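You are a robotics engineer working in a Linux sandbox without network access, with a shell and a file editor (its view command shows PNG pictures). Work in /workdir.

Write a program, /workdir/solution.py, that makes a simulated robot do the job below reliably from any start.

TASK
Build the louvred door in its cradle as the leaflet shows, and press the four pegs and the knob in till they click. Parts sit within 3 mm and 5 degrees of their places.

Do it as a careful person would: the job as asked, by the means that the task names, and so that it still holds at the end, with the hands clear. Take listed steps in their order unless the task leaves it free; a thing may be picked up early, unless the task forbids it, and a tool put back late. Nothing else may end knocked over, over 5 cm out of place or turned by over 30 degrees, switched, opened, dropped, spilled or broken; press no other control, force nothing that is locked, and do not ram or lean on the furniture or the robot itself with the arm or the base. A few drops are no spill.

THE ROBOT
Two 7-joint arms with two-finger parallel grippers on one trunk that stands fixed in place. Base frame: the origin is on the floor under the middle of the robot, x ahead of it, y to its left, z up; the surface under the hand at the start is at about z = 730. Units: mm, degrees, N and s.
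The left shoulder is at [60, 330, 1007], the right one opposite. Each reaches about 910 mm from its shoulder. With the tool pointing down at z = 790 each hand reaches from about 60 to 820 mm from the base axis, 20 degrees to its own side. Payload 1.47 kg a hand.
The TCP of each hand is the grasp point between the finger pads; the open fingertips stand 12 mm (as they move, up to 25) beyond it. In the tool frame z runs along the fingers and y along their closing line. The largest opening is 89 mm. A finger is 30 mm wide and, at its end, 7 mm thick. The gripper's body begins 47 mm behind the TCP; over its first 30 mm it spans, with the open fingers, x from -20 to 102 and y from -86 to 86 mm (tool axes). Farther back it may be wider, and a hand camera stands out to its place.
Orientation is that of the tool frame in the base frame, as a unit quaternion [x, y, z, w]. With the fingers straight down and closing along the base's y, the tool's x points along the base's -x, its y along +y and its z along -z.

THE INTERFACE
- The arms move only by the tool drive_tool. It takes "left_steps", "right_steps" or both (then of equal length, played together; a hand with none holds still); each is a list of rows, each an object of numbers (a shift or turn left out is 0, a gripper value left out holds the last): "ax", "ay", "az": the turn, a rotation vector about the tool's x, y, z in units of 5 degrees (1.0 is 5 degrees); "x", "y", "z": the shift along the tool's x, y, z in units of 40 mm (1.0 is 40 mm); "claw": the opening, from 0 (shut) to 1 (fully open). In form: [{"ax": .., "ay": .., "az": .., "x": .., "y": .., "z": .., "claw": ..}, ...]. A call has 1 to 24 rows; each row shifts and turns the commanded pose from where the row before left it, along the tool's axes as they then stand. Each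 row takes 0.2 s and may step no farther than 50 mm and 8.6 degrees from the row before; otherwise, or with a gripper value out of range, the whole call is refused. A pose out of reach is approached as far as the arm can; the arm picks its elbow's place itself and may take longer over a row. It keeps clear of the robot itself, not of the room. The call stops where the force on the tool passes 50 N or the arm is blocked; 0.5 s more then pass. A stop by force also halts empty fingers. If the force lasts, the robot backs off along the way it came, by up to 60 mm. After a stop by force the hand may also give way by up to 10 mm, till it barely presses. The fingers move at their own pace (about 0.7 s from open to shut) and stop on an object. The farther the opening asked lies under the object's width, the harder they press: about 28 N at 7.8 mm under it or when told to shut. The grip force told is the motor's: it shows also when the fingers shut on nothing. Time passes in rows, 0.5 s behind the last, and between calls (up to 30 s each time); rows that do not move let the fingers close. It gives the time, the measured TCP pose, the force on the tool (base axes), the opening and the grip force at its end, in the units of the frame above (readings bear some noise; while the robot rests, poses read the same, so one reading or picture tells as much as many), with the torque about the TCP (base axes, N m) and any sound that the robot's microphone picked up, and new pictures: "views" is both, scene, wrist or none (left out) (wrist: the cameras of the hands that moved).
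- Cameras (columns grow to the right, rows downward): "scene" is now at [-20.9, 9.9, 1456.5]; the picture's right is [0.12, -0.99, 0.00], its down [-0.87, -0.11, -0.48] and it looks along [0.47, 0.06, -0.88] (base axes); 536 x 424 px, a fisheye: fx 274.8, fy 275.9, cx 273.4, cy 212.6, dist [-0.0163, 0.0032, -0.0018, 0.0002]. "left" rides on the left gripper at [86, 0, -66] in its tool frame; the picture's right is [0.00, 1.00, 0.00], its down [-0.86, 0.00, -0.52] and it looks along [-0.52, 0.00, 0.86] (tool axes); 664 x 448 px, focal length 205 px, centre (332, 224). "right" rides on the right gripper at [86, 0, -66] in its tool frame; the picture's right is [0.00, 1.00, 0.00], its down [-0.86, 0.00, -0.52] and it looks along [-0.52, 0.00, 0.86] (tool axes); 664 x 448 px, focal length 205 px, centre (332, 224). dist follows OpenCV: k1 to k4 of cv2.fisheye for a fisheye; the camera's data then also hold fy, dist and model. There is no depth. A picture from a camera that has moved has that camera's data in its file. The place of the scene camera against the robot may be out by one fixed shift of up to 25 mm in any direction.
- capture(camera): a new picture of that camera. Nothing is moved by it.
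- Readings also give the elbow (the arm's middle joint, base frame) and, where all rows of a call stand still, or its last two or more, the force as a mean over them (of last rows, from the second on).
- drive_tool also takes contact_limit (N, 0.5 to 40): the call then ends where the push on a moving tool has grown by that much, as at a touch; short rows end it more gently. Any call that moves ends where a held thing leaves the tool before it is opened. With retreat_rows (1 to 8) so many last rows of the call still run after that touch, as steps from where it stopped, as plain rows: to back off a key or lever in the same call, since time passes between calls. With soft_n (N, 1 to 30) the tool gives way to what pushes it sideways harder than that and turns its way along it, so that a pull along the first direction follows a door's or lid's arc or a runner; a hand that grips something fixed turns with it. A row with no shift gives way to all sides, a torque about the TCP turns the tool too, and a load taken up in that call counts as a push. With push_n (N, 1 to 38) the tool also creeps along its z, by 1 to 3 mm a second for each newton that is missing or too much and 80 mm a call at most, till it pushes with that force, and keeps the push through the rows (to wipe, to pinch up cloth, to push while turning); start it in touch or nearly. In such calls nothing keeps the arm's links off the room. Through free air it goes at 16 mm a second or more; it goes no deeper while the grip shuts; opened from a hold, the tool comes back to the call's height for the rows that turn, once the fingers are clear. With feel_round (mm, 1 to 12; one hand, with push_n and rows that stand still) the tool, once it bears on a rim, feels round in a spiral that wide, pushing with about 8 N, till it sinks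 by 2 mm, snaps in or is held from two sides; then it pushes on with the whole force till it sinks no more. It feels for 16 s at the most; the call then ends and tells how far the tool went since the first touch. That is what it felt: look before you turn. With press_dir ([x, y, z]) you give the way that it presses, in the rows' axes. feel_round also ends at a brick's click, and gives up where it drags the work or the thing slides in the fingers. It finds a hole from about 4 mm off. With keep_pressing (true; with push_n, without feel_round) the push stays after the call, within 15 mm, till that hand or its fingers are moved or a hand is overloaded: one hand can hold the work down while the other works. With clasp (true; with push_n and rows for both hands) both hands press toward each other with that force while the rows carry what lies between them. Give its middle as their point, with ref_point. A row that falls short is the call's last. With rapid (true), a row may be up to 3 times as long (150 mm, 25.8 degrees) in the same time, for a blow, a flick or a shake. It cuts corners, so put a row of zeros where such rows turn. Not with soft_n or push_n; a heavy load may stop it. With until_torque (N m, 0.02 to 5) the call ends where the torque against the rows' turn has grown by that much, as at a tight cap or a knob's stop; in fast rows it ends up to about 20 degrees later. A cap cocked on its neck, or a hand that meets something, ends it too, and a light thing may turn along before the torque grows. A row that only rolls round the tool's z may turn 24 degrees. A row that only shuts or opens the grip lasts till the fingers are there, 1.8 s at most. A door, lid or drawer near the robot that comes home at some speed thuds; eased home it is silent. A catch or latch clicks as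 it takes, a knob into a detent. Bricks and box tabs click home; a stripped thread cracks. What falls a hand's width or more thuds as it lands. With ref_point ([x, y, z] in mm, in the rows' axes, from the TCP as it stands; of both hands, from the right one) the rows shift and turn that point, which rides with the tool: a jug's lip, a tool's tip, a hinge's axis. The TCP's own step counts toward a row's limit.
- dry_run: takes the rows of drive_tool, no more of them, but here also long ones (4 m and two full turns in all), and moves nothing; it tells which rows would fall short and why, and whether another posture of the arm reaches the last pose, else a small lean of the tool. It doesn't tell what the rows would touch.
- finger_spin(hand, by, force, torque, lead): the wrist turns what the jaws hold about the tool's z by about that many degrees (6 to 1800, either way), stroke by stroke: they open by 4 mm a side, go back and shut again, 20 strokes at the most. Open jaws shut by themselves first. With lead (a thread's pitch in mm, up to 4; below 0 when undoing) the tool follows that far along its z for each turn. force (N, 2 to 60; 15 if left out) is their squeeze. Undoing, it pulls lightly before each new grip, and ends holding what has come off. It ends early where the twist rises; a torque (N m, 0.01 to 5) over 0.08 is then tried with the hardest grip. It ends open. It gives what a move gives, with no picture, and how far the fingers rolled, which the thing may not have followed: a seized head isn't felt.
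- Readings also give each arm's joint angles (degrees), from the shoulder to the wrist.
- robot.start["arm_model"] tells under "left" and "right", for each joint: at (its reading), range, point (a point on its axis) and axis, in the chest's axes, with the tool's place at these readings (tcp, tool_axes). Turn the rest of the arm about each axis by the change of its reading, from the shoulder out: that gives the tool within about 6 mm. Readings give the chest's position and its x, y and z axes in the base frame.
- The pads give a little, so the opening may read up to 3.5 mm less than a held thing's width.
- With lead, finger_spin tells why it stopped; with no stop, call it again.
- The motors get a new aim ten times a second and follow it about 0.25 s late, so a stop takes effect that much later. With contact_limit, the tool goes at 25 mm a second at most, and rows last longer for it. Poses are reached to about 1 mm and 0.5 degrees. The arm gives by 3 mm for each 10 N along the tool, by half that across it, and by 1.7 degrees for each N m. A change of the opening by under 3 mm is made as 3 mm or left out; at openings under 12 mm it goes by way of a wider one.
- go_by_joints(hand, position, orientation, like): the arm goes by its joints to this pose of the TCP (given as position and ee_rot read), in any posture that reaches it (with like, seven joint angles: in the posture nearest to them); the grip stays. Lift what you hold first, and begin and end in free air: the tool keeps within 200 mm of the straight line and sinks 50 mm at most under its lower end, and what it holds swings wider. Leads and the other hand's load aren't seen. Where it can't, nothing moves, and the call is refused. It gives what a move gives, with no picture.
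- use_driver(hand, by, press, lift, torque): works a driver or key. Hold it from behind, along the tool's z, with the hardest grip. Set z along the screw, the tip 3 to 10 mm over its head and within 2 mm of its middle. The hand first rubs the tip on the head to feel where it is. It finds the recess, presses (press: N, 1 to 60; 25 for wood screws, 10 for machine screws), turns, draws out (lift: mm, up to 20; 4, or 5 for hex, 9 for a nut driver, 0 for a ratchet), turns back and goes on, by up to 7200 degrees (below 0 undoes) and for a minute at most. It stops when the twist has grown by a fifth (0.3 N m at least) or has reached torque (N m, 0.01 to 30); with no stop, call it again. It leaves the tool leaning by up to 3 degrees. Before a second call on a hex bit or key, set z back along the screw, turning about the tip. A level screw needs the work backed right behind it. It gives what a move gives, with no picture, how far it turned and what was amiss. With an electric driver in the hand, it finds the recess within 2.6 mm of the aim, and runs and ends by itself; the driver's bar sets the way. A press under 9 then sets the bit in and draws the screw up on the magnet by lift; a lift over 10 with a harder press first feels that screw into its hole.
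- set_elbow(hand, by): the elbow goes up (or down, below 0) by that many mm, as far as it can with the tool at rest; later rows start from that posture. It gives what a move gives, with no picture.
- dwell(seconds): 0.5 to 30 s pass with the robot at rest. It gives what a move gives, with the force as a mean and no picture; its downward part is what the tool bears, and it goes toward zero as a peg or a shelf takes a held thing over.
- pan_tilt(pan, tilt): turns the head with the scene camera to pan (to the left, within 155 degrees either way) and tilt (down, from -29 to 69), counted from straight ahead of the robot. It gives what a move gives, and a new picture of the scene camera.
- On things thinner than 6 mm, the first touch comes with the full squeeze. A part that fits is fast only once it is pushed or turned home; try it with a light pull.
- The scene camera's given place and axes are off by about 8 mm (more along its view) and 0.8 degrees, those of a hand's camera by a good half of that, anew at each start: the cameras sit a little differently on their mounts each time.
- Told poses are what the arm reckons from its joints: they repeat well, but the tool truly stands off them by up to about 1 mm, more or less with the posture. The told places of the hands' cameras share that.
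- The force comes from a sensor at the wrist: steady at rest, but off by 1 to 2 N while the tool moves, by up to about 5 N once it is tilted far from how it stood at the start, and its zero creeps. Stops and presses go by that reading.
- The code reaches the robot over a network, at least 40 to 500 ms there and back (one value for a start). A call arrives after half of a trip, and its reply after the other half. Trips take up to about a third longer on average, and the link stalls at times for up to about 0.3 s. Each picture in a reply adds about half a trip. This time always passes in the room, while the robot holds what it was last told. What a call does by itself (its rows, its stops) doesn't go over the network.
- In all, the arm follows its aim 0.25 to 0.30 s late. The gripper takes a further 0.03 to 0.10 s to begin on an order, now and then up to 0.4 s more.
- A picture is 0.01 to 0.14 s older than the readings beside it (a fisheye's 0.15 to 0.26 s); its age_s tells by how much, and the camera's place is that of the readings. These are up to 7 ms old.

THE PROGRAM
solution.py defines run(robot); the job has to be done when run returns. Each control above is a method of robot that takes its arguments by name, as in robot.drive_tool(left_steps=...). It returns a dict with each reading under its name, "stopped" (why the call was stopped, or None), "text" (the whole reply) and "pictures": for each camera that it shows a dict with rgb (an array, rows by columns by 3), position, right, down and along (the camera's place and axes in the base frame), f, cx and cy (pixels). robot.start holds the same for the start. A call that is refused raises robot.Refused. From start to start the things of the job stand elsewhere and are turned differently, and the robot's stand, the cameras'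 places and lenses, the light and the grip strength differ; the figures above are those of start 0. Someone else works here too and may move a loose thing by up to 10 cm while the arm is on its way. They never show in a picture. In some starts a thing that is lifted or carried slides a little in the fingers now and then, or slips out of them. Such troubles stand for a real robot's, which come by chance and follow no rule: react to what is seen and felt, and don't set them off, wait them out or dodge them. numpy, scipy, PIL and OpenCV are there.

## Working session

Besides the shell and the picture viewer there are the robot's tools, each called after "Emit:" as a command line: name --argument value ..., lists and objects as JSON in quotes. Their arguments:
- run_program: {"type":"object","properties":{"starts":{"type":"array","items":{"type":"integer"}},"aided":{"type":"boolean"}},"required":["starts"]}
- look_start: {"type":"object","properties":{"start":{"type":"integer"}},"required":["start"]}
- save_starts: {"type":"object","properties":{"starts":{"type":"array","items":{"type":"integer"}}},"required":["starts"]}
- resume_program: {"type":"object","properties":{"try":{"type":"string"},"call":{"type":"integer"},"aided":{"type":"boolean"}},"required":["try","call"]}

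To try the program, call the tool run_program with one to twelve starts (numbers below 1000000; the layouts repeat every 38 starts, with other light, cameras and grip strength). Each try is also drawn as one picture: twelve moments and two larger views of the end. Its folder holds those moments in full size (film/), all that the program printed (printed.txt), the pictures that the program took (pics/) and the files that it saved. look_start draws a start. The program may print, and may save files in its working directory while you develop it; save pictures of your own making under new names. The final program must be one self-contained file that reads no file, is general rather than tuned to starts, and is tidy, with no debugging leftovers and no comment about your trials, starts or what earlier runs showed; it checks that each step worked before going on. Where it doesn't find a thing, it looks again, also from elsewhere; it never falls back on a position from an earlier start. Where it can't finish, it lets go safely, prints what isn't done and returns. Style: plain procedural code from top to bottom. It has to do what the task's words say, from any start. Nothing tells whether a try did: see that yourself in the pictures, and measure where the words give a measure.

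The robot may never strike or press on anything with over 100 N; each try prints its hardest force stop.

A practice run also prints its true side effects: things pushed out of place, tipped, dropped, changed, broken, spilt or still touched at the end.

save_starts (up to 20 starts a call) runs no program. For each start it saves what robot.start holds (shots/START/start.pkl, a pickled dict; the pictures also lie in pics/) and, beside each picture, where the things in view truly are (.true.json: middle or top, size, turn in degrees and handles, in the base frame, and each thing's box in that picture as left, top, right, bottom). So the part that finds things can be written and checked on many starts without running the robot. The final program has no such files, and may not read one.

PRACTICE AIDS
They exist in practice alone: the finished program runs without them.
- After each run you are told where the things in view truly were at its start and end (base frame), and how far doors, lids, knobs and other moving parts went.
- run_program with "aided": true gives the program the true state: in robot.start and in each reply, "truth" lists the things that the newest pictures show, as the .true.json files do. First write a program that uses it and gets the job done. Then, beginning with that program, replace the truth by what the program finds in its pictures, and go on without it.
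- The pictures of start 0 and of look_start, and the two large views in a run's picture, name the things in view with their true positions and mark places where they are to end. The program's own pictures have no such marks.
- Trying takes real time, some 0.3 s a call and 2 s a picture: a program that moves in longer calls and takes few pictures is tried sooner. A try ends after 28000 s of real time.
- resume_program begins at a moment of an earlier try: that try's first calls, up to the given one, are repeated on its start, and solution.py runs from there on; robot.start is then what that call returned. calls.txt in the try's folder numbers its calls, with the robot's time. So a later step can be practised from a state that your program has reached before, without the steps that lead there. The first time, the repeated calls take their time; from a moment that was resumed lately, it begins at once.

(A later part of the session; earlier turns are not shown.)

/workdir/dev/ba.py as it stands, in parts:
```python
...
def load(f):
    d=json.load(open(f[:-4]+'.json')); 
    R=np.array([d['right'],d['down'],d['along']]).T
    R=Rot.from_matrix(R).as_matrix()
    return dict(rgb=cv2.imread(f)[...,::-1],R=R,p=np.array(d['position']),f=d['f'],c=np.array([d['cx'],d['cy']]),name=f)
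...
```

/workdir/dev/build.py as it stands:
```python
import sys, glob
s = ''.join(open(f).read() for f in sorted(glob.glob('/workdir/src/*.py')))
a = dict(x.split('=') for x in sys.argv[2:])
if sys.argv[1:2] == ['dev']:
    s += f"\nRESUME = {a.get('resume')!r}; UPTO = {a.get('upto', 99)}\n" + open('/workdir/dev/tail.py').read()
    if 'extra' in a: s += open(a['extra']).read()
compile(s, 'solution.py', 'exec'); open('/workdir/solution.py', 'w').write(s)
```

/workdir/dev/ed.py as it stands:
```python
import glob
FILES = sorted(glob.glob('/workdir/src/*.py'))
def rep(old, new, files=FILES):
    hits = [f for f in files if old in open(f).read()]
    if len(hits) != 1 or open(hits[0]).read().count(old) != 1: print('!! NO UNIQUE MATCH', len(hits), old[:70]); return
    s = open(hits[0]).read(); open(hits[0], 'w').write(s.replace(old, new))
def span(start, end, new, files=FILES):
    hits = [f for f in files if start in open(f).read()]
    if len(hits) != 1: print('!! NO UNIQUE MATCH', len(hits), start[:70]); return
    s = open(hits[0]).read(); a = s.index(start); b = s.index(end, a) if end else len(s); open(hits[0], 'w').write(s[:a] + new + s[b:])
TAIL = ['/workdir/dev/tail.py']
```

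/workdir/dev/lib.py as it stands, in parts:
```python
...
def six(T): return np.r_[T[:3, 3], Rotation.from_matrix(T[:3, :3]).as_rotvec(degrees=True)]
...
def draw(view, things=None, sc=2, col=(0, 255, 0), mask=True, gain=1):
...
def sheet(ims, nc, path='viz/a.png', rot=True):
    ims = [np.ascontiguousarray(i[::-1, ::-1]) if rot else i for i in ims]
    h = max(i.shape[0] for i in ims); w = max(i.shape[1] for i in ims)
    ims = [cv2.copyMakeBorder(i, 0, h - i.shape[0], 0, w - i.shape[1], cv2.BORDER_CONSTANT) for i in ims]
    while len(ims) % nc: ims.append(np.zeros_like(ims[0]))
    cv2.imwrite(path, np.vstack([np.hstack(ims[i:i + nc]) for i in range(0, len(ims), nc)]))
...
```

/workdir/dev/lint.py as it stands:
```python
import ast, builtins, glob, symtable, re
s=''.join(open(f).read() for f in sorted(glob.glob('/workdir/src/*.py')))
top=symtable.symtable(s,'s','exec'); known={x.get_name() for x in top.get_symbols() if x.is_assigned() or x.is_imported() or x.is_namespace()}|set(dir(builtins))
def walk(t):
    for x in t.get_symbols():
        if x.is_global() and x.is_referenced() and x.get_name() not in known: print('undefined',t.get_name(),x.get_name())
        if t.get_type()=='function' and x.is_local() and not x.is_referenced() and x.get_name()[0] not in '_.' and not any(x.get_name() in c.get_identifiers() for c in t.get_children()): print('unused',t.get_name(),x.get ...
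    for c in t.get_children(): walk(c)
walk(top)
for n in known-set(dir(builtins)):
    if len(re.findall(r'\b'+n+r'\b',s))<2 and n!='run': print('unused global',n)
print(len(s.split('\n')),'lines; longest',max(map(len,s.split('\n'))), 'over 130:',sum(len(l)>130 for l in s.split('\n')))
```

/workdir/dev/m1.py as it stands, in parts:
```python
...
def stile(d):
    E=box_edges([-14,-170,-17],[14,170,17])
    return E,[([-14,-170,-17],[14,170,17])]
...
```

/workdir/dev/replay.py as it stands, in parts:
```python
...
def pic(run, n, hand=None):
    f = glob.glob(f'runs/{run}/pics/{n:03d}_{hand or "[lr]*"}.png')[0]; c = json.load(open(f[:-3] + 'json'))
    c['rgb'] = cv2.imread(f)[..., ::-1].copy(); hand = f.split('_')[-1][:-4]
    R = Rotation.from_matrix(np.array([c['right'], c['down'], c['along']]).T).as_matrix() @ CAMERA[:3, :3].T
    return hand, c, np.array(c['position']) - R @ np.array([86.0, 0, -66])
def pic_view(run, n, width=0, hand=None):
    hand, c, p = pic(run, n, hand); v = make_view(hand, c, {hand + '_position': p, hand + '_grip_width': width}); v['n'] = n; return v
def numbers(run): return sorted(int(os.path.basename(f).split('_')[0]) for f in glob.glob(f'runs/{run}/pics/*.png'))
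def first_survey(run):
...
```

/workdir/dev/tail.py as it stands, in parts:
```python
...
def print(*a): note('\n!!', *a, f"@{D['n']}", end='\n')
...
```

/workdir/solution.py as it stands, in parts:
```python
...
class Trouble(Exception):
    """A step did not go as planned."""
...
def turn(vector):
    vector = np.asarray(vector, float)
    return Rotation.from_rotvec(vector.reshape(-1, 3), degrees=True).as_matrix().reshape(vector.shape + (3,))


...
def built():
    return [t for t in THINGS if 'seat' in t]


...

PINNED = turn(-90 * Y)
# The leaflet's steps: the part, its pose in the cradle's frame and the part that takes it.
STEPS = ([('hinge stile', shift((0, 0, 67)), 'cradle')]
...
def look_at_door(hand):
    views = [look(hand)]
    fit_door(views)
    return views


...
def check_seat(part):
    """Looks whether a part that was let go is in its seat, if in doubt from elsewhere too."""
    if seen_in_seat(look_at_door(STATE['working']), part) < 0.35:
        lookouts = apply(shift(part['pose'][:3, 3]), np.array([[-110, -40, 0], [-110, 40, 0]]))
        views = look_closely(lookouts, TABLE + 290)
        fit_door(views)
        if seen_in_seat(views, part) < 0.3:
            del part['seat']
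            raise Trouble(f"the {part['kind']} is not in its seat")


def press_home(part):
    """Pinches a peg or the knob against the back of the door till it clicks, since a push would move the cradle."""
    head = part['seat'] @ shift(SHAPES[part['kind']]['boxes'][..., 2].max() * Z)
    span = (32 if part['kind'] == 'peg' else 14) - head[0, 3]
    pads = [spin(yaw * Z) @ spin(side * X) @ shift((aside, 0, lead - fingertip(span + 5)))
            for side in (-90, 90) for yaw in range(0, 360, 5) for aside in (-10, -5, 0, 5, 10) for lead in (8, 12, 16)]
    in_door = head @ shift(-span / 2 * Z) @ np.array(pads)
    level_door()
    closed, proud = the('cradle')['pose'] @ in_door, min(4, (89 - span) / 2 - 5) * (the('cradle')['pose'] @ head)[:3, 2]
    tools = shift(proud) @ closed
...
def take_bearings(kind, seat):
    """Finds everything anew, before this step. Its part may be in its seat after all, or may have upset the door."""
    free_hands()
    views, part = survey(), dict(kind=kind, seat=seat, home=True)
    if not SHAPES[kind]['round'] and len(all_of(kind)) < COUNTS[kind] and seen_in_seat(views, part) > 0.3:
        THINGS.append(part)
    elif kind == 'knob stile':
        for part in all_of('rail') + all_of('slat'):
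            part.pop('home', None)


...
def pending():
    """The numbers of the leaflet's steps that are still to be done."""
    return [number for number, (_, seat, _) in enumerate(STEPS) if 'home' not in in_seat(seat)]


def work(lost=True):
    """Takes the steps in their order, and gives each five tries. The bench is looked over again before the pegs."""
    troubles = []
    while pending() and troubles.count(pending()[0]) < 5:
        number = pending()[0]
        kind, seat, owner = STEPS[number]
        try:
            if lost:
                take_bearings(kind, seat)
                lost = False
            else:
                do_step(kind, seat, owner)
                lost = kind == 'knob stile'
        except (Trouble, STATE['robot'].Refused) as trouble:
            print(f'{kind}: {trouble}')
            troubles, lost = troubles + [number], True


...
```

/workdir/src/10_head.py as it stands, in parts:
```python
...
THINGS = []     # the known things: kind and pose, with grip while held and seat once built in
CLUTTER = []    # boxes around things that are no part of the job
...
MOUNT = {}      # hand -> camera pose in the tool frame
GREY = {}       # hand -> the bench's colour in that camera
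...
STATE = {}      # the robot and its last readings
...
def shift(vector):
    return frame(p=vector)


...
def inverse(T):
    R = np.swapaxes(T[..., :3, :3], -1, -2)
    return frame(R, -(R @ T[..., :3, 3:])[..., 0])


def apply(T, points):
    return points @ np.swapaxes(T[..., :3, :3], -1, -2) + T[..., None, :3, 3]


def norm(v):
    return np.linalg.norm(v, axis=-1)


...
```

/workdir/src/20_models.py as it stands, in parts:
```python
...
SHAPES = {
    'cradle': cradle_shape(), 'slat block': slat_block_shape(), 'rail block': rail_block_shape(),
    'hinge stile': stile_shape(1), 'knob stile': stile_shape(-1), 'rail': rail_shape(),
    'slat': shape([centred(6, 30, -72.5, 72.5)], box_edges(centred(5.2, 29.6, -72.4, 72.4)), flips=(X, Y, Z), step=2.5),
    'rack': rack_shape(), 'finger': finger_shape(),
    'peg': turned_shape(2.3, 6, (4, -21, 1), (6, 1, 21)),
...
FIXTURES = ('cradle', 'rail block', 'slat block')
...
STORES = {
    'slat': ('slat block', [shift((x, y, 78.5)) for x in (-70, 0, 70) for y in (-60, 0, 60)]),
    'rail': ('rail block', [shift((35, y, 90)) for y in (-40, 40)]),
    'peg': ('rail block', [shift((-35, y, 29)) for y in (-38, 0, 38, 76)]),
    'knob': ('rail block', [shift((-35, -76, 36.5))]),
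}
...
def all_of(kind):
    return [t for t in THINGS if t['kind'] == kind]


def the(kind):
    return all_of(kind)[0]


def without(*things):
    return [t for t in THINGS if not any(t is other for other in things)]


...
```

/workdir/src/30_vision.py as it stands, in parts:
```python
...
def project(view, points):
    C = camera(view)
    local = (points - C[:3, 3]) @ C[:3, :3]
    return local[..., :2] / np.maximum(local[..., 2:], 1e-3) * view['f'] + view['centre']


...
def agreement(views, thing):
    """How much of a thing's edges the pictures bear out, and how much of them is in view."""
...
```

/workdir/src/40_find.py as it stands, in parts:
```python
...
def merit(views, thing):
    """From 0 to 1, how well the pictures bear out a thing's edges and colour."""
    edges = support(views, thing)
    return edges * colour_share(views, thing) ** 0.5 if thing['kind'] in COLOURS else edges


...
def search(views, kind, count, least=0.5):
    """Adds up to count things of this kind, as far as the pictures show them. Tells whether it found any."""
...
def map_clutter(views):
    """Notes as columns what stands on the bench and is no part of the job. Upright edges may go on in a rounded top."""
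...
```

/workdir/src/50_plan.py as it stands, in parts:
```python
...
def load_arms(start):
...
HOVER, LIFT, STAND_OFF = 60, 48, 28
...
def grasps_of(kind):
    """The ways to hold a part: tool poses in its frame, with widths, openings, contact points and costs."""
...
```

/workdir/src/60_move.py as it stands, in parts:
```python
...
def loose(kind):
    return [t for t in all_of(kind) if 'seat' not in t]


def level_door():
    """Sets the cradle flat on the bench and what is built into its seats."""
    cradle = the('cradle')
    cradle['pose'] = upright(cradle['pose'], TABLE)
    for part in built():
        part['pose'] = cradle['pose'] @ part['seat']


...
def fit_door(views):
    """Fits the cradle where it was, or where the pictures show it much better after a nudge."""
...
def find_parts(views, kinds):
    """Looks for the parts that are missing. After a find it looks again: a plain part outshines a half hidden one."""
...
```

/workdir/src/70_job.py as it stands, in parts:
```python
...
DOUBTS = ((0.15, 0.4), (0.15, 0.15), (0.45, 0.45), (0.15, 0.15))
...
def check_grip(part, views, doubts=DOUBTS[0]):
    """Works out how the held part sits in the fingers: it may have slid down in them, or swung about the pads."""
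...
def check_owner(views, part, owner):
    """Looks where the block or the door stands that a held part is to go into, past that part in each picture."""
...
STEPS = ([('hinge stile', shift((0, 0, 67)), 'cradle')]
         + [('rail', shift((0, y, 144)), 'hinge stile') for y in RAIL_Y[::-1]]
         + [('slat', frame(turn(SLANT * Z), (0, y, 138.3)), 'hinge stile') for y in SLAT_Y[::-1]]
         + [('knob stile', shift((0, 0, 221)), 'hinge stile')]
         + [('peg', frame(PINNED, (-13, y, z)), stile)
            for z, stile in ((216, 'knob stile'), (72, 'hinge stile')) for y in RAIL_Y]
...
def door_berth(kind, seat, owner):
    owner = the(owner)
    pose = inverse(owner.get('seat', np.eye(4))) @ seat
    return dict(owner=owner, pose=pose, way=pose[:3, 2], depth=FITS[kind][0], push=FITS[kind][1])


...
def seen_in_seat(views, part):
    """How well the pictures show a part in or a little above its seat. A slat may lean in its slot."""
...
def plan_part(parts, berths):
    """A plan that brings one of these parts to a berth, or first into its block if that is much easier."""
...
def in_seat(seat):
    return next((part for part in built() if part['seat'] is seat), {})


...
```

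```bash
cd /workdir && cat > /tmp/c.py <<'EOF'
exec(open('dev/replay.py').read())
run = '050_start1007'
T, M, G = pickle.load(open(f'/tmp/{run}.pkl', 'rb')); THINGS[:] = [t for t in T if t['kind'] in FIXTURES]; MOUNT.update(M); GREY.update(G)
for kind, seat, owner in STEPS[:11]: THINGS.append(dict(kind=kind, seat=seat, home=True, pose=np.eye(4)))
level_door()
v = pic_view(run, 401, 12); fit_door([v]); print('cradle 401', six(the('cradle')['pose']))
# the pick
v8 = pic_view(run, 408, 30); tool = v8['tool'] @ shift(HOVER * Z)
slots = (the('slat block')['pose'] @ np.array(STORES['slat'][1])); slot = slots[norm(slots[:, :3, 3] - (675, -260, 808)).argmin()]
gr = grasps_of('slat'); d = [(norm((slot @ f @ g)[:3, 3] - tool[:3, 3]) + 50 * np.abs((slot @ f @ g)[:3, :3] - tool[:3, :3]).max(), k, j) for k, g in enumerate(gr['tool']) for j, f in enumerate(SHAPES['slat']['flips'])]
e, k, j = min(d); print('grasp err', e, six(tool), six(inverse(gr['tool'][k])))
grip = inverse(gr['tool'][k]); pads = apply(grip, gr['contact'][k, None])[0]; print('pads', pads)
part = dict(kind='slat', hand='right', grip=grip, gripped=grip, taken=tool, pads=pads, width=gr['width'][k], pose=slot); THINGS.append(part)
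ims = []
for r, ns in enumerate([(420, 422, 424), (444, 446, 448), (479, 481, 484), (514, 516, 518)]):
    vs = []
    for n in ns:
        vs.append(pic_view(run, n, 3)); check_grip(part, vs, DOUBTS[r]); check_owner(vs, part, the('hinge stile'))
        foot = apply(part['pose'], np.array([[0, 0, -70.], [0, 0, 70]])); foot = foot[foot[:, 2].argmin()]
        print(n, 'grip change', six(inverse(shift(pads)) @ part['grip'] @ inverse(grip) @ shift(pads)), 'foot', foot, 'cradle', six(the('cradle')['pose'])[[0, 1, 5]], 'tool z', vs[-1]['tool'][:3, 2])
        if n in (424, 448, 484, 514, 516, 518):
            q = project(vs[-1], part['pose'][None, :3, 3])[0].round().astype(int); im = draw(vs[-1], [part, the('hinge stile')], sc=4, mask=False, gain=1.2)
            ims.append(im[4 * q[1] - 160:4 * q[1] + 340, 4 * q[0] - 200:4 * q[0] + 200])
sheet(ims, 3, rot=False)
del part['grip']; part['seat'] = STEPS[11][1]; level_door()
v = pic_view(run, 539, 12); fit_door([v]); print('seen 539', seen_in_seat([v], part), six(the('cradle')['pose']), agreement([v], part))
THINGS.append(dict(kind='knob stile', seat=STEPS[12][1], home=True)); level_door()
for ns in ([572, 575, 578, 581, 584, 587, 591, 594, 597, 600, 603, 606], [575, 594], [575, 578, 597]):
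    vs = [pic_view(run, n) for n in ns]; fit_door(vs); print(ns, [round(seen_in_seat(vs, t), 2) for t in all_of('slat')]); level_door()
EOF
python /tmp/c.py
```

```text
cradle 401 [545.2  111.36 731.51   0.04  -0.02  -0.22]
grasp err 21.79931154482363 [ 682.34 -237.7   899.75 -108.63 -127.11  -11.25] [-21.5   -0.    85.27   0.     0.   -90.  ]
pads [-10.5   -0.    17.77]
420 grip change [ 0.23 -0.09  0.12  0.26 -0.   -0.03] foot [486.77  36.65 850.81] cradle [544.55 110.62  -0.18] tool z [-0.15  0.21 -0.97]
422 grip change [ 0.67 -0.07  0.38  0.41 -7.58  0.05] foot [520.94  14.18 848.54] cradle [544.67 110.73  -0.2 ] tool z [-0.13  0.22 -0.97]
424 grip change [ 0.87 -0.03  0.44  0.37 -7.65  0.05] foot [541.18   6.07 848.83] cradle [544.68 110.85  -0.17] tool z [-0.14  0.22 -0.97]
444 grip change [ 0.14 -0.08  0.09  0.16 -0.01 -0.02] foot [486.46  36.96 851.61] cradle [544.88 110.65  -0.13] tool z [-0.15  0.21 -0.97]
446 grip change [-0.36 -0.09 -0.27  0.18 -7.21  0.01] foot [520.98  15.4  849.57] cradle [544.87 110.57  -0.15] tool z [-0.14  0.22 -0.97]
448 grip change [-0.43 -0.16 -0.25  0.67 -7.25  0.07] foot [542.72   6.36 849.01] cradle [544.84 110.72  -0.13] tool z [-0.13  0.22 -0.97]
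479 grip change [-0.62 -0.1  -0.51  0.25 -0.15 -0.02] foot [488.45  34.68 851.81] cradle [544.66 110.75  -0.18] tool z [-0.15  0.21 -0.97]
481 grip change [-0.5  -0.19 -0.44  0.51 -0.13 -0.04] foot [508.84  28.38 852.56] cradle [544.79 110.85  -0.2 ] tool z [-0.15  0.22 -0.97]
484 grip change [-0.35 -0.21  1.7   0.83 -7.31  0.1 ] foot [540.74   6.4  848.2 ] cradle [544.77 110.9   -0.17] tool z [-0.13  0.22 -0.97]
514 grip change [ 0.58 -0.01  0.35 -0.03  0.01 -0.  ] foot [487.65  37.66 851.26] cradle [544.65 110.53  -0.13] tool z [-0.15  0.21 -0.97]
516 grip change [ -0.  -0.   0.  -0. -30.   0.] foot [579.23 -70.26 889.57] cradle [545.08 111.11  -0.11] tool z [ 0.08 -0.12 -0.99]
518 grip change [ -0.  -0.   0.  -0. -30.   0.] foot [535.69  12.99 856.68] cradle [545.07 111.17  -0.06] tool z [-0.41  0.58 -0.71]
seen 539 0.3598565326321548 [544.9  107.94 730.23   0.16   0.15   0.26] (np.float64(44.006232671082834), np.float64(105.89823042551487))
[572, 575, 578, 581, 584, 587, 591, 594, 597, 600, 603, 606] [np.float64(0.7), np.float64(0.69), np.float64(0.69), np.float64(0.72), np.float64(0.77), np.float64(0.81), np.float64(0.79), np.float64(0.75), np.float64(0.27)]
[575, 594] [np.float64(0.8), np.float64(0.82), np.float64(0.78), np.float64(0.74), np.float64(0.88), np.float64(0.86), np.float64(0.83), np.float64(0.8), np.float64(0.22)]
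[575, 578, 597] [np.float64(0.57), np.float64(0.4), np.float64(0.54), np.float64(0.68), np.float64(0.75), np.float64(0.79), np.float64(0.78), np.float64(0.76), np.float64(0.29)]
```

View /workdir/viz/a.png

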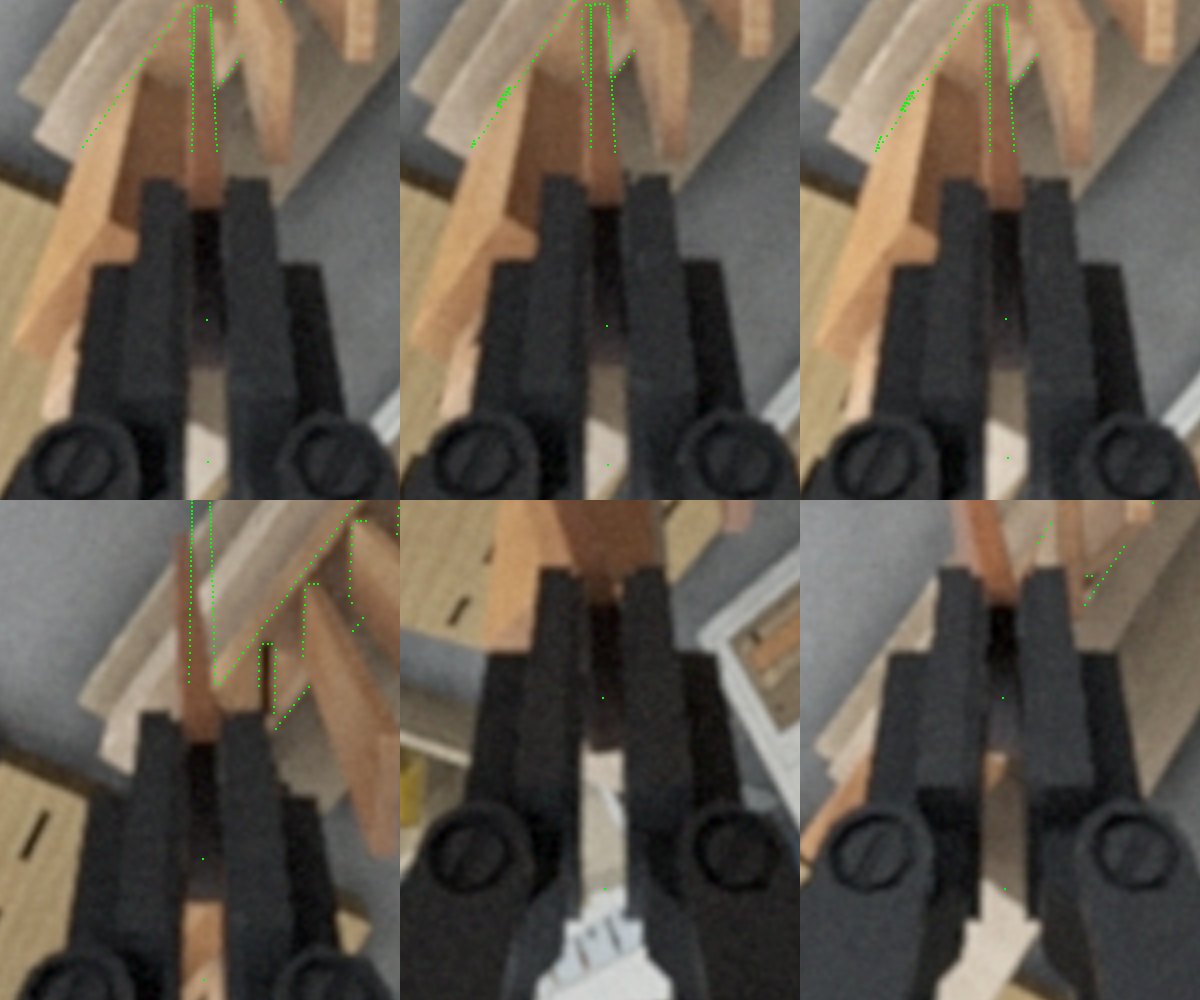

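```bash
cd /workdir; grep -n "seen_in_seat" -A6 dev/tail.py | head -20; python - <<'EOF'
import re, glob, collections, numpy as np
d = collections.defaultdict(list)
for f in glob.glob('runs/04[3-8]*/out.txt'):
    for l in open(f):
        m = re.findall(r' m(\d+)@', l)
        k = re.search(r'hinge stile|knob stile|rail|slat', l)
        if m and k: d[k.group()].append(int(m[0])); 
        if len(m) > 1 and k: print(f[5:18], k.group(), m)
for k, v in d.items(): print(k, len(v), sorted(v)[:22], np.median(v))
EOF
cat > /tmp/c.py <<'EOF'
exec(open('dev/replay.py').read())
def surveys(run):
    ns = [n for n in numbers(run) if n]; z = [pic(run, n)[1]['position'][2] for n in ns]; h = [pic(run, n)[0] for n in ns]
    return [ns[i:i + 12] for i in range(5, len(ns) - 11) if all(abs(q - 1101) < 3 for q in z[i:i + 12]) and h[i:i + 12] == ['left'] * 6 + ['right'] * 6]
for run, counts in eval(sys.argv[1]):
    for ns, count in zip(surveys(run), counts):
        T, M, G = pickle.load(open(f'/tmp/{run}.pkl', 'rb')); THINGS[:] = [t for t in T if t['kind'] in FIXTURES]; MOUNT.update(M); GREY.update(G)
        for kind, seat, owner in STEPS[:count]: THINGS.append(dict(kind=kind, seat=seat, home=True, pose=np.eye(4)))
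        level_door(); vs = [pic_view(run, n) for n in ns]; fit_door(vs); t0 = time.time()
        out = [round(float(seen_in_seat(vs, in_seat(seat) or dict(kind=kind, seat=seat))), 2) for kind, seat, _ in STEPS[:13]]
        print(run, count, out, round(time.time() - t0), flush=True)
        if run.endswith('1007'):
            THINGS[:] = without(in_seat(STEPS[11][1])); level_door(); find_parts(vs, ['slat'])
            print('loose', [(six(t['pose']), t['pose'][:3, 2], merit(vs, t)) for t in loose('slat')])
            THINGS[:] = without(the('knob stile')); THINGS.extend(t for t in T if t['kind'] in ('knob stile', 'rack', 'peg', 'knob')); map_clutter(vs); CLUTTER[:] = [c for c in CLUTTER if c[0][1] < -150]
            st = pickle.load(open('shots/19/start.pkl', 'rb')); load_arms(st); STATE.update(readings=st, working='right')
            if loose('slat'):
                p = plan_part(loose('slat'), [door_berth(*STEPS[11])]); print('plan', p and (p['hand'], p['cost'], 'staged' in p, p['width'], six(p['tool'])))
EOF
export OMP_NUM_THREADS=1 OPENBLAS_NUM_THREADS=1; python /tmp/c.py "[('050_start1033',(5,10,13)),('049_start404',(13,))]" > /tmp/o1 2>&1 & python /tmp/c.py "[('050_start1007',(13,)),('049_start382',(13,)),('049_start416',(13,))]"; wait; cat /tmp/o1
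```

```text
104:def _seen_in_seat(inner, views, part):
105-    m = inner(views, part); note(f"m{100*m:.0f}@{D['n']}"); return m
106-@_wrap
107-def _shove(inner, thing, move, drag, hand, posture, start):
108-    note(f"| {'drag' if drag else 'shove'} {thing['kind'][:4]}{fmt(move[:2])}{hand[0]} t{tilt_of(start)}@{D['n']}"); p = thing['pose'][:3, 3]; inner(thing, move, drag, hand, posture, start); note(fmt((thing['pose'][:3, 3] - p)[:2]))
109-@_wrap
110-def _press_home(inner, part):
047_start112/ rail ['88', '82']
047_start112/ rail ['84', '75']
047_start112/ slat ['82', '73']
047_start112/ slat ['78', '65']
047_start112/ slat ['89', '76']
047_start112/ slat ['83', '82']
047_start112/ slat ['79', '88']
047_start112/ slat ['86', '80']
047_start112/ slat ['74', '83']
047_start112/ slat ['73', '84']
047_start112/ slat ['88', '91']
047_start50/o rail ['51', '70']
047_start50/o rail ['63', '69']
047_start50/o slat ['73', '83']
047_start50/o slat ['83', '81']
047_start50/o slat ['79', '80']
047_start50/o slat ['65', '78']
047_start50/o slat ['78', '83']
047_start50/o slat ['81', '74']
047_start50/o slat ['44', '87']
047_start50/o slat ['44', '87']
047_start50/o slat ['84', '34', '82']
047_start71/o rail ['69', '68']
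047_start71/o rail ['79', '62']
047_start71/o slat ['84', '79']
047_start71/o slat ['84', '91']
047_start71/o slat ['89', '79']
047_start71/o slat ['82', '83']
047_start71/o slat ['82', '86']
047_start71/o slat ['88', '88']
047_start71/o slat ['63', '84']
047_start71/o slat ['82', '84']
047_start71/o slat ['79', '92']
046_start67/o rail ['60', '59']
046_start67/o rail ['62', '62']
046_start67/o slat ['69', '66']
046_start67/o slat ['79', '74']
046_start67/o slat ['76', '86']
046_start67/o slat ['75', '74']
046_start67/o slat ['68', '82']
046_start67/o slat ['77', '73']
046_start67/o slat ['75', '75']
046_start67/o slat ['66', '78']
046_start67/o slat ['77', '72']
046_start62/o rail ['77', '70']
046_start62/o rail ['67', '63']
046_start62/o slat ['74', '72']
046_start62/o slat ['70', '76']
046_start62/o slat ['77', '86']
046_start62/o slat ['75', '75']
046_start62/o slat ['79', '84']
046_start62/o slat ['66', '76']
046_start62/o slat ['54', '76']
046_start62/o slat ['59', '77']
046_start62/o slat ['52', '75']
046_start75/o rail ['68', '65']
046_start75/o rail ['76', '59']
046_start75/o slat ['79', '77']
046_start75/o slat ['90', '77']
046_start75/o slat ['80', '84']
046_start75/o slat ['82', '87']
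046_start75/o slat ['80', '89']
046_start75/o slat ['76', '85']
046_start75/o slat ['71', '82']
046_start75/o slat ['62', '86']
046_start75/o slat ['70', '87']
046_start75/o rail ['71', '75']
046_start74/o rail ['79', '80']
046_start74/o rail ['76', '74']
046_start74/o slat ['76', '68']
046_start74/o slat ['85', '71']
046_start74/o slat ['90', '73']
046_start74/o slat ['73', '83']
046_start74/o slat ['81', '72']
046_start74/o slat ['85', '89']
046_start74/o slat ['69', '78']
046_start74/o slat ['77', '89']
046_start74/o slat ['83', '83']
046_start74/o slat ['80', '71']
046_start70/o rail ['46', '65']
046_start70/o rail ['60', '72']
046_start70/o slat ['74', '74']
046_start70/o slat ['76', '73']
046_start70/o slat ['82', '77']
046_start70/o slat ['78', '90']
046_start70/o slat ['72', '73']
046_start70/o slat ['83', '89']
046_start70/o slat ['73', '78']
046_start70/o slat ['75', '88']
046_start70/o slat ['78', '28', '29']
047_start47/o rail ['68', '74']
047_start47/o rail ['74', '72']
047_start47/o slat ['70', '77']
047_start47/o slat ['80', '84']
047_start47/o slat ['71', '84']
047_start47/o slat ['66', '84']
047_start47/o slat ['63', '85']
047_start47/o slat ['80', '80']
047_start47/o slat ['70', '87']
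047_start47/o slat ['75', '89']
047_start47/o slat ['76', '80']
047_start47/o rail ['78', '49']
047_start47/o rail ['69', '68']
043_start21/o rail ['76', '67']
043_start21/o rail ['72', '56']
043_start21/o slat ['77', '70']
043_start21/o slat ['80', '76']
043_start21/o slat ['85', '76']
043_start21/o slat ['79', '85']
043_start21/o slat ['81', '72']
043_start21/o slat ['73', '71']
043_start21/o slat ['74', '75']
043_start21/o slat ['69', '67']
043_start21/o slat ['80', '48', '40', '76']
047_start48/o rail ['43', '63']
047_start48/o rail ['63', '60']
047_start48/o slat ['66', '62']
047_start48/o slat ['74', '79']
047_start48/o slat ['80', '78']
047_start48/o slat ['77', '79']
047_start48/o slat ['63', '72']
047_start48/o slat ['86', '69']
047_start48/o slat ['55', '86']
047_start48/o slat ['58', '83']
047_start48/o slat ['78', '83']
047_start101/ rail ['71', '67']
047_start101/ rail ['74', '64']
047_start101/ slat ['78', '73']
047_start101/ slat ['87', '79']
047_start101/ slat ['81', '75']
047_start101/ slat ['81', '82']
047_start101/ slat ['77', '82']
047_start101/ slat ['85', '80']
047_start101/ slat ['69', '87']
047_start101/ slat ['73', '83']
047_start101/ slat ['87', '81']
043_start16/o rail ['71', '57']
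043_start16/o rail ['77', '64']
043_start16/o slat ['81', '63']
043_start16/o slat ['85', '79', '72', '76', '76']
043_start16/o slat ['76', '65']
043_start16/o slat ['78', '78']
043_start16/o slat ['88', '75']
043_start16/o slat ['72', '66', '55', '84']
043_start16/o slat ['75', '57']
043_start16/o slat ['58', '57']
043_start16/o slat ['78', '83', '74']
046_start72/o rail ['50', '58', '53']
046_start72/o rail ['68', '64']
046_start72/o slat ['73', '68']
046_start72/o slat ['82', '68']
046_start72/o slat ['79', '76']
046_start72/o slat ['71', '60']
046_start72/o slat ['66', '62']
046_start72/o slat ['67', '81']
046_start72/o slat ['53', '68']
046_start72/o slat ['82', '77']
046_start72/o slat ['65', '68']
046_start72/o rail ['79', '58']
046_start68/o rail ['73', '69']
046_start68/o rail ['83', '82']
046_start68/o slat ['66', '75']
046_start68/o slat ['71', '68']
046_start68/o slat ['68', '77']
046_start68/o slat ['84', '74']
046_start68/o slat ['85', '79']
046_start68/o slat ['81', '66']
046_start68/o slat ['83', '82']
046_start68/o slat ['66', '72']
046_start68/o slat ['65', '72']
046_start63/o rail ['72', '68']
046_start63/o rail ['78', '58']
046_start63/o slat ['76', '80']
046_start63/o slat ['82', '72']
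046_start63/o slat ['90', '77']
046_start63/o slat ['88', '78']
046_start63/o slat ['80', '46']
046_start63/o slat ['73', '83']
046_start63/o slat ['89', '88']
046_start63/o slat ['75', '89']
046_start63/o slat ['80', '76']
043_start14/o rail ['66', '66']
043_start14/o rail ['76', '60']
043_start14/o slat ['78', '80']
043_start14/o slat ['88', '83']
043_start14/o slat ['71', '84']
043_start14/o slat ['81', '87']
043_start14/o slat ['84', '82']
043_start14/o slat ['69', '86']
043_start14/o slat ['84', '79']
043_start14/o slat ['33', '88', '83']
043_start14/o rail ['66', '79']
043_start11/o rail ['77', '69']
043_start11/o rail ['74', '66']
043_start11/o slat ['86', '86']
043_start11/o slat ['87', '76']
043_start11/o slat ['83', '39']
043_start11/o slat ['87', '88']
043_start11/o slat ['86', '88']
043_start11/o slat ['82', '90']
043_start11/o slat ['87', '85']
043_start11/o slat ['91', '36', '79', '83']
043_start20/o rail ['62', '69']
043_start20/o rail ['76', '65']
043_start20/o slat ['81', '80']
043_start20/o slat ['87', '77']
043_start20/o slat ['83', '80']
043_start20/o slat ['77', '69']
043_start20/o slat ['75', '85']
043_start20/o slat ['75', '80']
043_start20/o slat ['75', '80']
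043_start20/o slat ['79', '84']
043_start20/o slat ['87', '86', '77']
047_start106/ rail ['75', '74']
047_start106/ rail ['61', '84']
047_start106/ slat ['71', '82']
047_start106/ slat ['87', '82']
047_start106/ slat ['81', '83']
047_start106/ slat ['74', '84']
047_start106/ slat ['83', '74']
047_start106/ slat ['82', '80']
047_start106/ slat ['87', '88']
047_start106/ slat ['83', '83']
047_start106/ slat ['79', '74']
043_start13/o rail ['73', '22', '0']
043_start13/o rail ['67', '64']
043_start13/o rail ['70', '68']
043_start13/o slat ['74', '83']
043_start13/o slat ['77', '79']
043_start13/o slat ['82', '88']
043_start13/o slat ['76', '77']
043_start13/o slat ['87', '70']
043_start13/o slat ['63', '89']
043_start13/o slat ['71', '72']
043_start13/o slat ['91', '89']
043_start13/o slat ['73', '33']
043_start13/o slat ['70', '79']
048_start112/ rail ['27', '0']
047_start108/ rail ['63', '63']
047_start108/ rail ['73', '65']
047_start108/ slat ['73', '70']
047_start108/ slat ['72', '65']
047_start108/ slat ['83', '79']
047_start108/ slat ['79', '87']
047_start108/ slat ['71', '68']
047_start108/ slat ['81', '80']
047_start108/ slat ['76', '82']
047_start108/ slat ['76', '88']
047_start108/ slat ['86', '79']
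rail 64 [27, 43, 46, 50, 51, 52, 60, 60, 61, 62, 62, 63, 63, 63, 64, 65, 66, 66, 67, 67, 68, 68] 72.0
slat 222 [33, 44, 44, 52, 53, 54, 55, 58, 58, 59, 62, 63, 63, 63, 63, 65, 65, 65, 66, 66, 66, 66] 79.0
050_start1007 13 [0.53, 0.69, 0.61, 0.69, 0.68, 0.72, 0.74, 0.78, 0.81, 0.79, 0.75, 0.27, 0.56] 4
loose [(array([493.69,  19.1 , 782.6 ,  66.53, -33.99, 154.08]), array([ 0.66, -0.41,  0.62]), np.float64(0.6422046051431304))]
plan ('left', np.float64(19.194563485368043), True, np.float64(30.0), array([  21.2 ,    0.  ,   12.39, -155.88,   -0.  ,   90.  ]))
049_start382 13 [0.52, 0.7, 0.69, 0.72, 0.8, 0.76, 0.77, 0.76, 0.76, 0.68, 0.75, 0.72, 0.71] 4
049_start416 13 [0.53, 0.73, 0.68, 0.8, 0.67, 0.64, 0.74, 0.64, 0.67, 0.59, 0.65, 0.55, 0.6] 3
050_start1033 5 [0.53, 0.57, 0.57, 0.7, 0.64, 0.6, 0.06, 0.05, 0.06, 0.07, 0.06, 0.1, 0.08] 4
050_start1033 10 [0.57, 0.61, 0.63, 0.75, 0.73, 0.69, 0.71, 0.65, 0.71, 0.69, 0.06, 0.1, 0.11] 4
050_start1033 13 [0.59, 0.57, 0.66, 0.66, 0.67, 0.77, 0.77, 0.71, 0.73, 0.7, 0.71, 0.71, 0.55] 4
049_start404 13 [0.51, 0.71, 0.72, 0.76, 0.72, 0.71, 0.77, 0.69, 0.82, 0.83, 0.81, 0.6, 0.61] 4
```

```bash
cd /workdir && cat > /tmp/e.py <<'EOF'
exec(open('dev/ed.py').read())
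rep("seen_in_seat(look_at_door(STATE['working']), part) < 0.35:", "seen_in_seat(look_at_door(STATE['working']), part) < 0.5:")
rep("        if seen_in_seat(views, part) < 0.3:\n", "        if seen_in_seat(views, part) < SEATED:\n")
rep("""PINNED = turn(-90 * Y)
""", """SEATED = 0.38       # how well several pictures must show a part in its seat
PINNED = turn(-90 * Y)
""")
rep('''def press_home(part):
''', '''def check_door(views):
    """Looks whether the rails and slats are all still in their seats, before the knob stile closes the door."""
    gone = [part for part in built() if part['kind'] in ('rail', 'slat') and seen_in_seat(views, part) < SEATED]
    THINGS[:] = without(*gone)
    level_door()
    if gone:
        raise Trouble(f"a {gone[0]['kind']} is not in its seat")


def press_home(part):
''')
rep("seen_in_seat(views, part) > 0.3:\n", "seen_in_seat(views, part) > SEATED:\n")
rep('''        for part in all_of('rail') + all_of('slat'):
            part.pop('home', None)
''', '''        check_door(views)
''')
rep("""Finds everything anew, before this step. Its part may be in its seat after all, or may have upset the door.""",
    """Finds everything anew before this step, whose part may be in its seat after all.""")
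rep("""and gives each five tries. The bench is looked over again before the pegs.""",
    """with five tries for each. All is looked over before and after the knob stile.""")
rep("""                lost = kind == 'knob stile'
""", """                lost = any(step[0] == 'knob stile' for step in STEPS[number:number + 2])
""")
EOF
python /tmp/e.py; python dev/build.py; python dev/lint.py | grep -v unused; sed -n '/^def take_bearings/,/^def run/p;/^def without/,/^def /p' solution.py
cat > /tmp/c.py <<'EOF'
exec(open('dev/replay.py').read())
def surveys(run):
    ns = [n for n in numbers(run) if n]; z = [pic(run, n)[1]['position'][2] for n in ns]; h = [pic(run, n)[0] for n in ns]
    return [ns[i:i + 12] for i in range(5, len(ns) - 11) if all(abs(q - 1101) < 3 for q in z[i:i + 12]) and h[i:i + 12] == ['left'] * 6 + ['right'] * 6]
run, k, count = eval(sys.argv[1]); ns = surveys(run)[k]
T, M, G = pickle.load(open(f'/tmp/{run}.pkl', 'rb')); THINGS[:] = [t for t in T if t['kind'] in FIXTURES + ('rack',)]; MOUNT.update(M); GREY.update(G)
for kind, seat, owner in STEPS[:count]: THINGS.append(dict(kind=kind, seat=seat, home=True, pose=np.eye(4)))
level_door(); park = lambda: None; look_over_bench = lambda s: [pic_view(run, n) for n in ns]; free_hands = lambda: None
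for _ in range(2):
    n = pending()[0]; t = time.time()
    try: take_bearings(*STEPS[n][:2])
    except Trouble as e: print('Trouble', e)
    print(run, 'step', n, 'pending', pending(), [(t['kind'], t['pose'][:3, 3].round().tolist()) for t in THINGS if 'seat' not in t and t['kind'] in ('slat', 'knob stile')], round(time.time() - t))
EOF
export OMP_NUM_THREADS=1 OPENBLAS_NUM_THREADS=1; python /tmp/c.py "'050_start1033',1,12" & python /tmp/c.py "'050_start1007',0,12"; wait; md5sum solution.py
```

```text
2185 lines; longest 125 over 130: 0
def without(*things):
    return [t for t in THINGS if not any(t is other for other in things)]


def gripper_boxes(width):
def take_bearings(kind, seat):
    """Finds everything anew before this step, whose part may be in its seat after all."""
    free_hands()
    views, part = survey(), dict(kind=kind, seat=seat, home=True)
    if not SHAPES[kind]['round'] and len(all_of(kind)) < COUNTS[kind] and seen_in_seat(views, part) > SEATED:
        THINGS.append(part)
    elif kind == 'knob stile':
        check_door(views)


def in_seat(seat):
    return next((part for part in built() if part['seat'] is seat), {})


def do_step(kind, seat, owner):
    if not in_seat(seat):
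        if SHAPES[kind]['round'] and (not loose(kind) or kind == 'peg' and not STATE['looked closely']):
            survey_closely(kind)
        build_in(kind, seat, owner)
    if SHAPES[kind]['round']:
        press_home(in_seat(seat))
    else:
        check_seat(in_seat(seat))
    in_seat(seat)['home'] = True


def pending():
    """The numbers of the leaflet's steps that are still to be done."""
    return [number for number, (_, seat, _) in enumerate(STEPS) if 'home' not in in_seat(seat)]


def work(lost=True):
    """Takes the steps in their order, with five tries for each. All is looked over before and after the knob stile."""
    troubles = []
    while pending() and troubles.count(pending()[0]) < 5:
        number = pending()[0]
        kind, seat, owner = STEPS[number]
        try:
            if lost:
                take_bearings(kind, seat)
                lost = False
            else:
                do_step(kind, seat, owner)
                lost = any(step[0] == 'knob stile' for step in STEPS[number:number + 2])
        except (Trouble, STATE['robot'].Refused) as trouble:
            print(f'{kind}: {trouble}')
            troubles, lost = troubles + [number], True


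def run(robot):
050_start1007 step 12 pending [13, 14, 15, 16, 17] [] 21
050_start1007 step 13 pending [13, 14, 15, 16, 17] [] 16
Trouble a slat is not in its seat
050_start1033 step 12 pending [10, 11, 12, 13, 14, 15, 16, 17] [('slat', [722.0, -223.0, 811.0]), ('knob stile', [409.0, 137.0, 766.0])] 30
050_start1033 step 10 pending [10, 11, 12, 13, 14, 15, 16, 17] [('slat', [722.0, -223.0, 811.0]), ('knob stile', [409.0, 137.0, 766.0]), ('slat', [491.0, -148.0, 767.0])] 21
9f79d54c41b94f9a4de44f3137bf46ee  solution.py
```

```bash
cd /workdir && cat > /tmp/e.py <<'EOF'
exec(open('dev/ed.py').read())
rep('''        THINGS.append(part)
    elif kind == 'knob stile':
        check_door(views)
''', '''        THINGS.append(part)
    check_door(views)
''')
rep("""Looks whether the rails and slats are all still in their seats, before the knob stile closes the door.""",
    """Looks whether the rails and slats that were put in are all still in their seats.""")
EOF
python /tmp/e.py; python dev/build.py; python dev/lint.py | grep -v unused
cat > /tmp/c.py <<'EOF'
exec(open('dev/replay.py').read())
def surveys(run):
    ns = [n for n in numbers(run) if n]; z = [pic(run, n)[1]['position'][2] for n in ns]; h = [pic(run, n)[0] for n in ns]
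    return [ns[i:i + 12] for i in range(5, len(ns) - 11) if all(abs(q - 1101) < 3 for q in z[i:i + 12]) and h[i:i + 12] == ['left'] * 6 + ['right'] * 6]
for run in sys.argv[1:]:
    if os.path.exists(f'/tmp/{run}.pkl'):
        T, M, G = pickle.load(open(f'/tmp/{run}.pkl', 'rb')); THINGS[:] = T; MOUNT.update(M); GREY.update(G)
    else: first_survey(run); check_door([])
    for ns in surveys(run):
        THINGS[:] = [t for t in THINGS if t['kind'] in FIXTURES]
        for kind, seat, owner in STEPS[:13]: THINGS.append(dict(kind=kind, seat=seat, home=True, pose=np.eye(4)))
        level_door(); vs = [pic_view(run, n) for n in ns]; fit_door(vs)
        print(run, ns[0], [round(float(seen_in_seat(vs, in_seat(seat))), 2) for kind, seat, _ in STEPS[1:12]], flush=True)
EOF
export OMP_NUM_THREADS=1 OPENBLAS_NUM_THREADS=1; python /tmp/c.py 050_start1021 049_start395 049_start412 > /tmp/o1 2>&1 & python /tmp/c.py 050_start1000 050_start1018; wait; cat /tmp/o1; md5sum solution.py
```

```text
2184 lines; longest 125 over 130: 0
050_start1000 427 [0.76, 0.68, 0.71, 0.56, 0.68, 0.81, 0.72, 0.8, 0.85, 0.79, 0.74]
050_start1000 662 [0.65, 0.65, 0.74, 0.51, 0.6, 0.77, 0.75, 0.75, 0.78, 0.76, 0.74]
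050_start1000 785 [0.49, 0.67, 0.67, 0.68, 0.69, 0.68, 0.7, 0.75, 0.74, 0.76, 0.72]
050_start1018 414 [0.63, 0.59, 0.71, 0.54, 0.6, 0.69, 0.66, 0.73, 0.73, 0.68, 0.62]
050_start1021 429 [0.75, 0.63, 0.79, 0.74, 0.79, 0.81, 0.81, 0.81, 0.79, 0.79, 0.71]
049_start395 446 [0.75, 0.71, 0.88, 0.84, 0.82, 0.83, 0.75, 0.79, 0.8, 0.78, 0.73]
049_start412 411 [0.67, 0.64, 0.72, 0.71, 0.68, 0.68, 0.71, 0.74, 0.74, 0.67, 0.68]
3573b66a2992ee76e591871f135ff23b  solution.py
```

```bash
cd /workdir && sed -i 's/^SEATED = 0.38 /SEATED = 0.35 /' src/70_job.py && python dev/build.py && python dev/lint.py | grep -v unused; grep -n "^SEATED" solution.py; python -c "import solution" && md5sum solution.py; rm -rf __pycache__
```

```text
2184 lines; longest 125 over 130: 0
1907:SEATED = 0.35       # how well several pictures must show a part in its seat
298ba675cd5a91660ab850e420883a0d  solution.py
```

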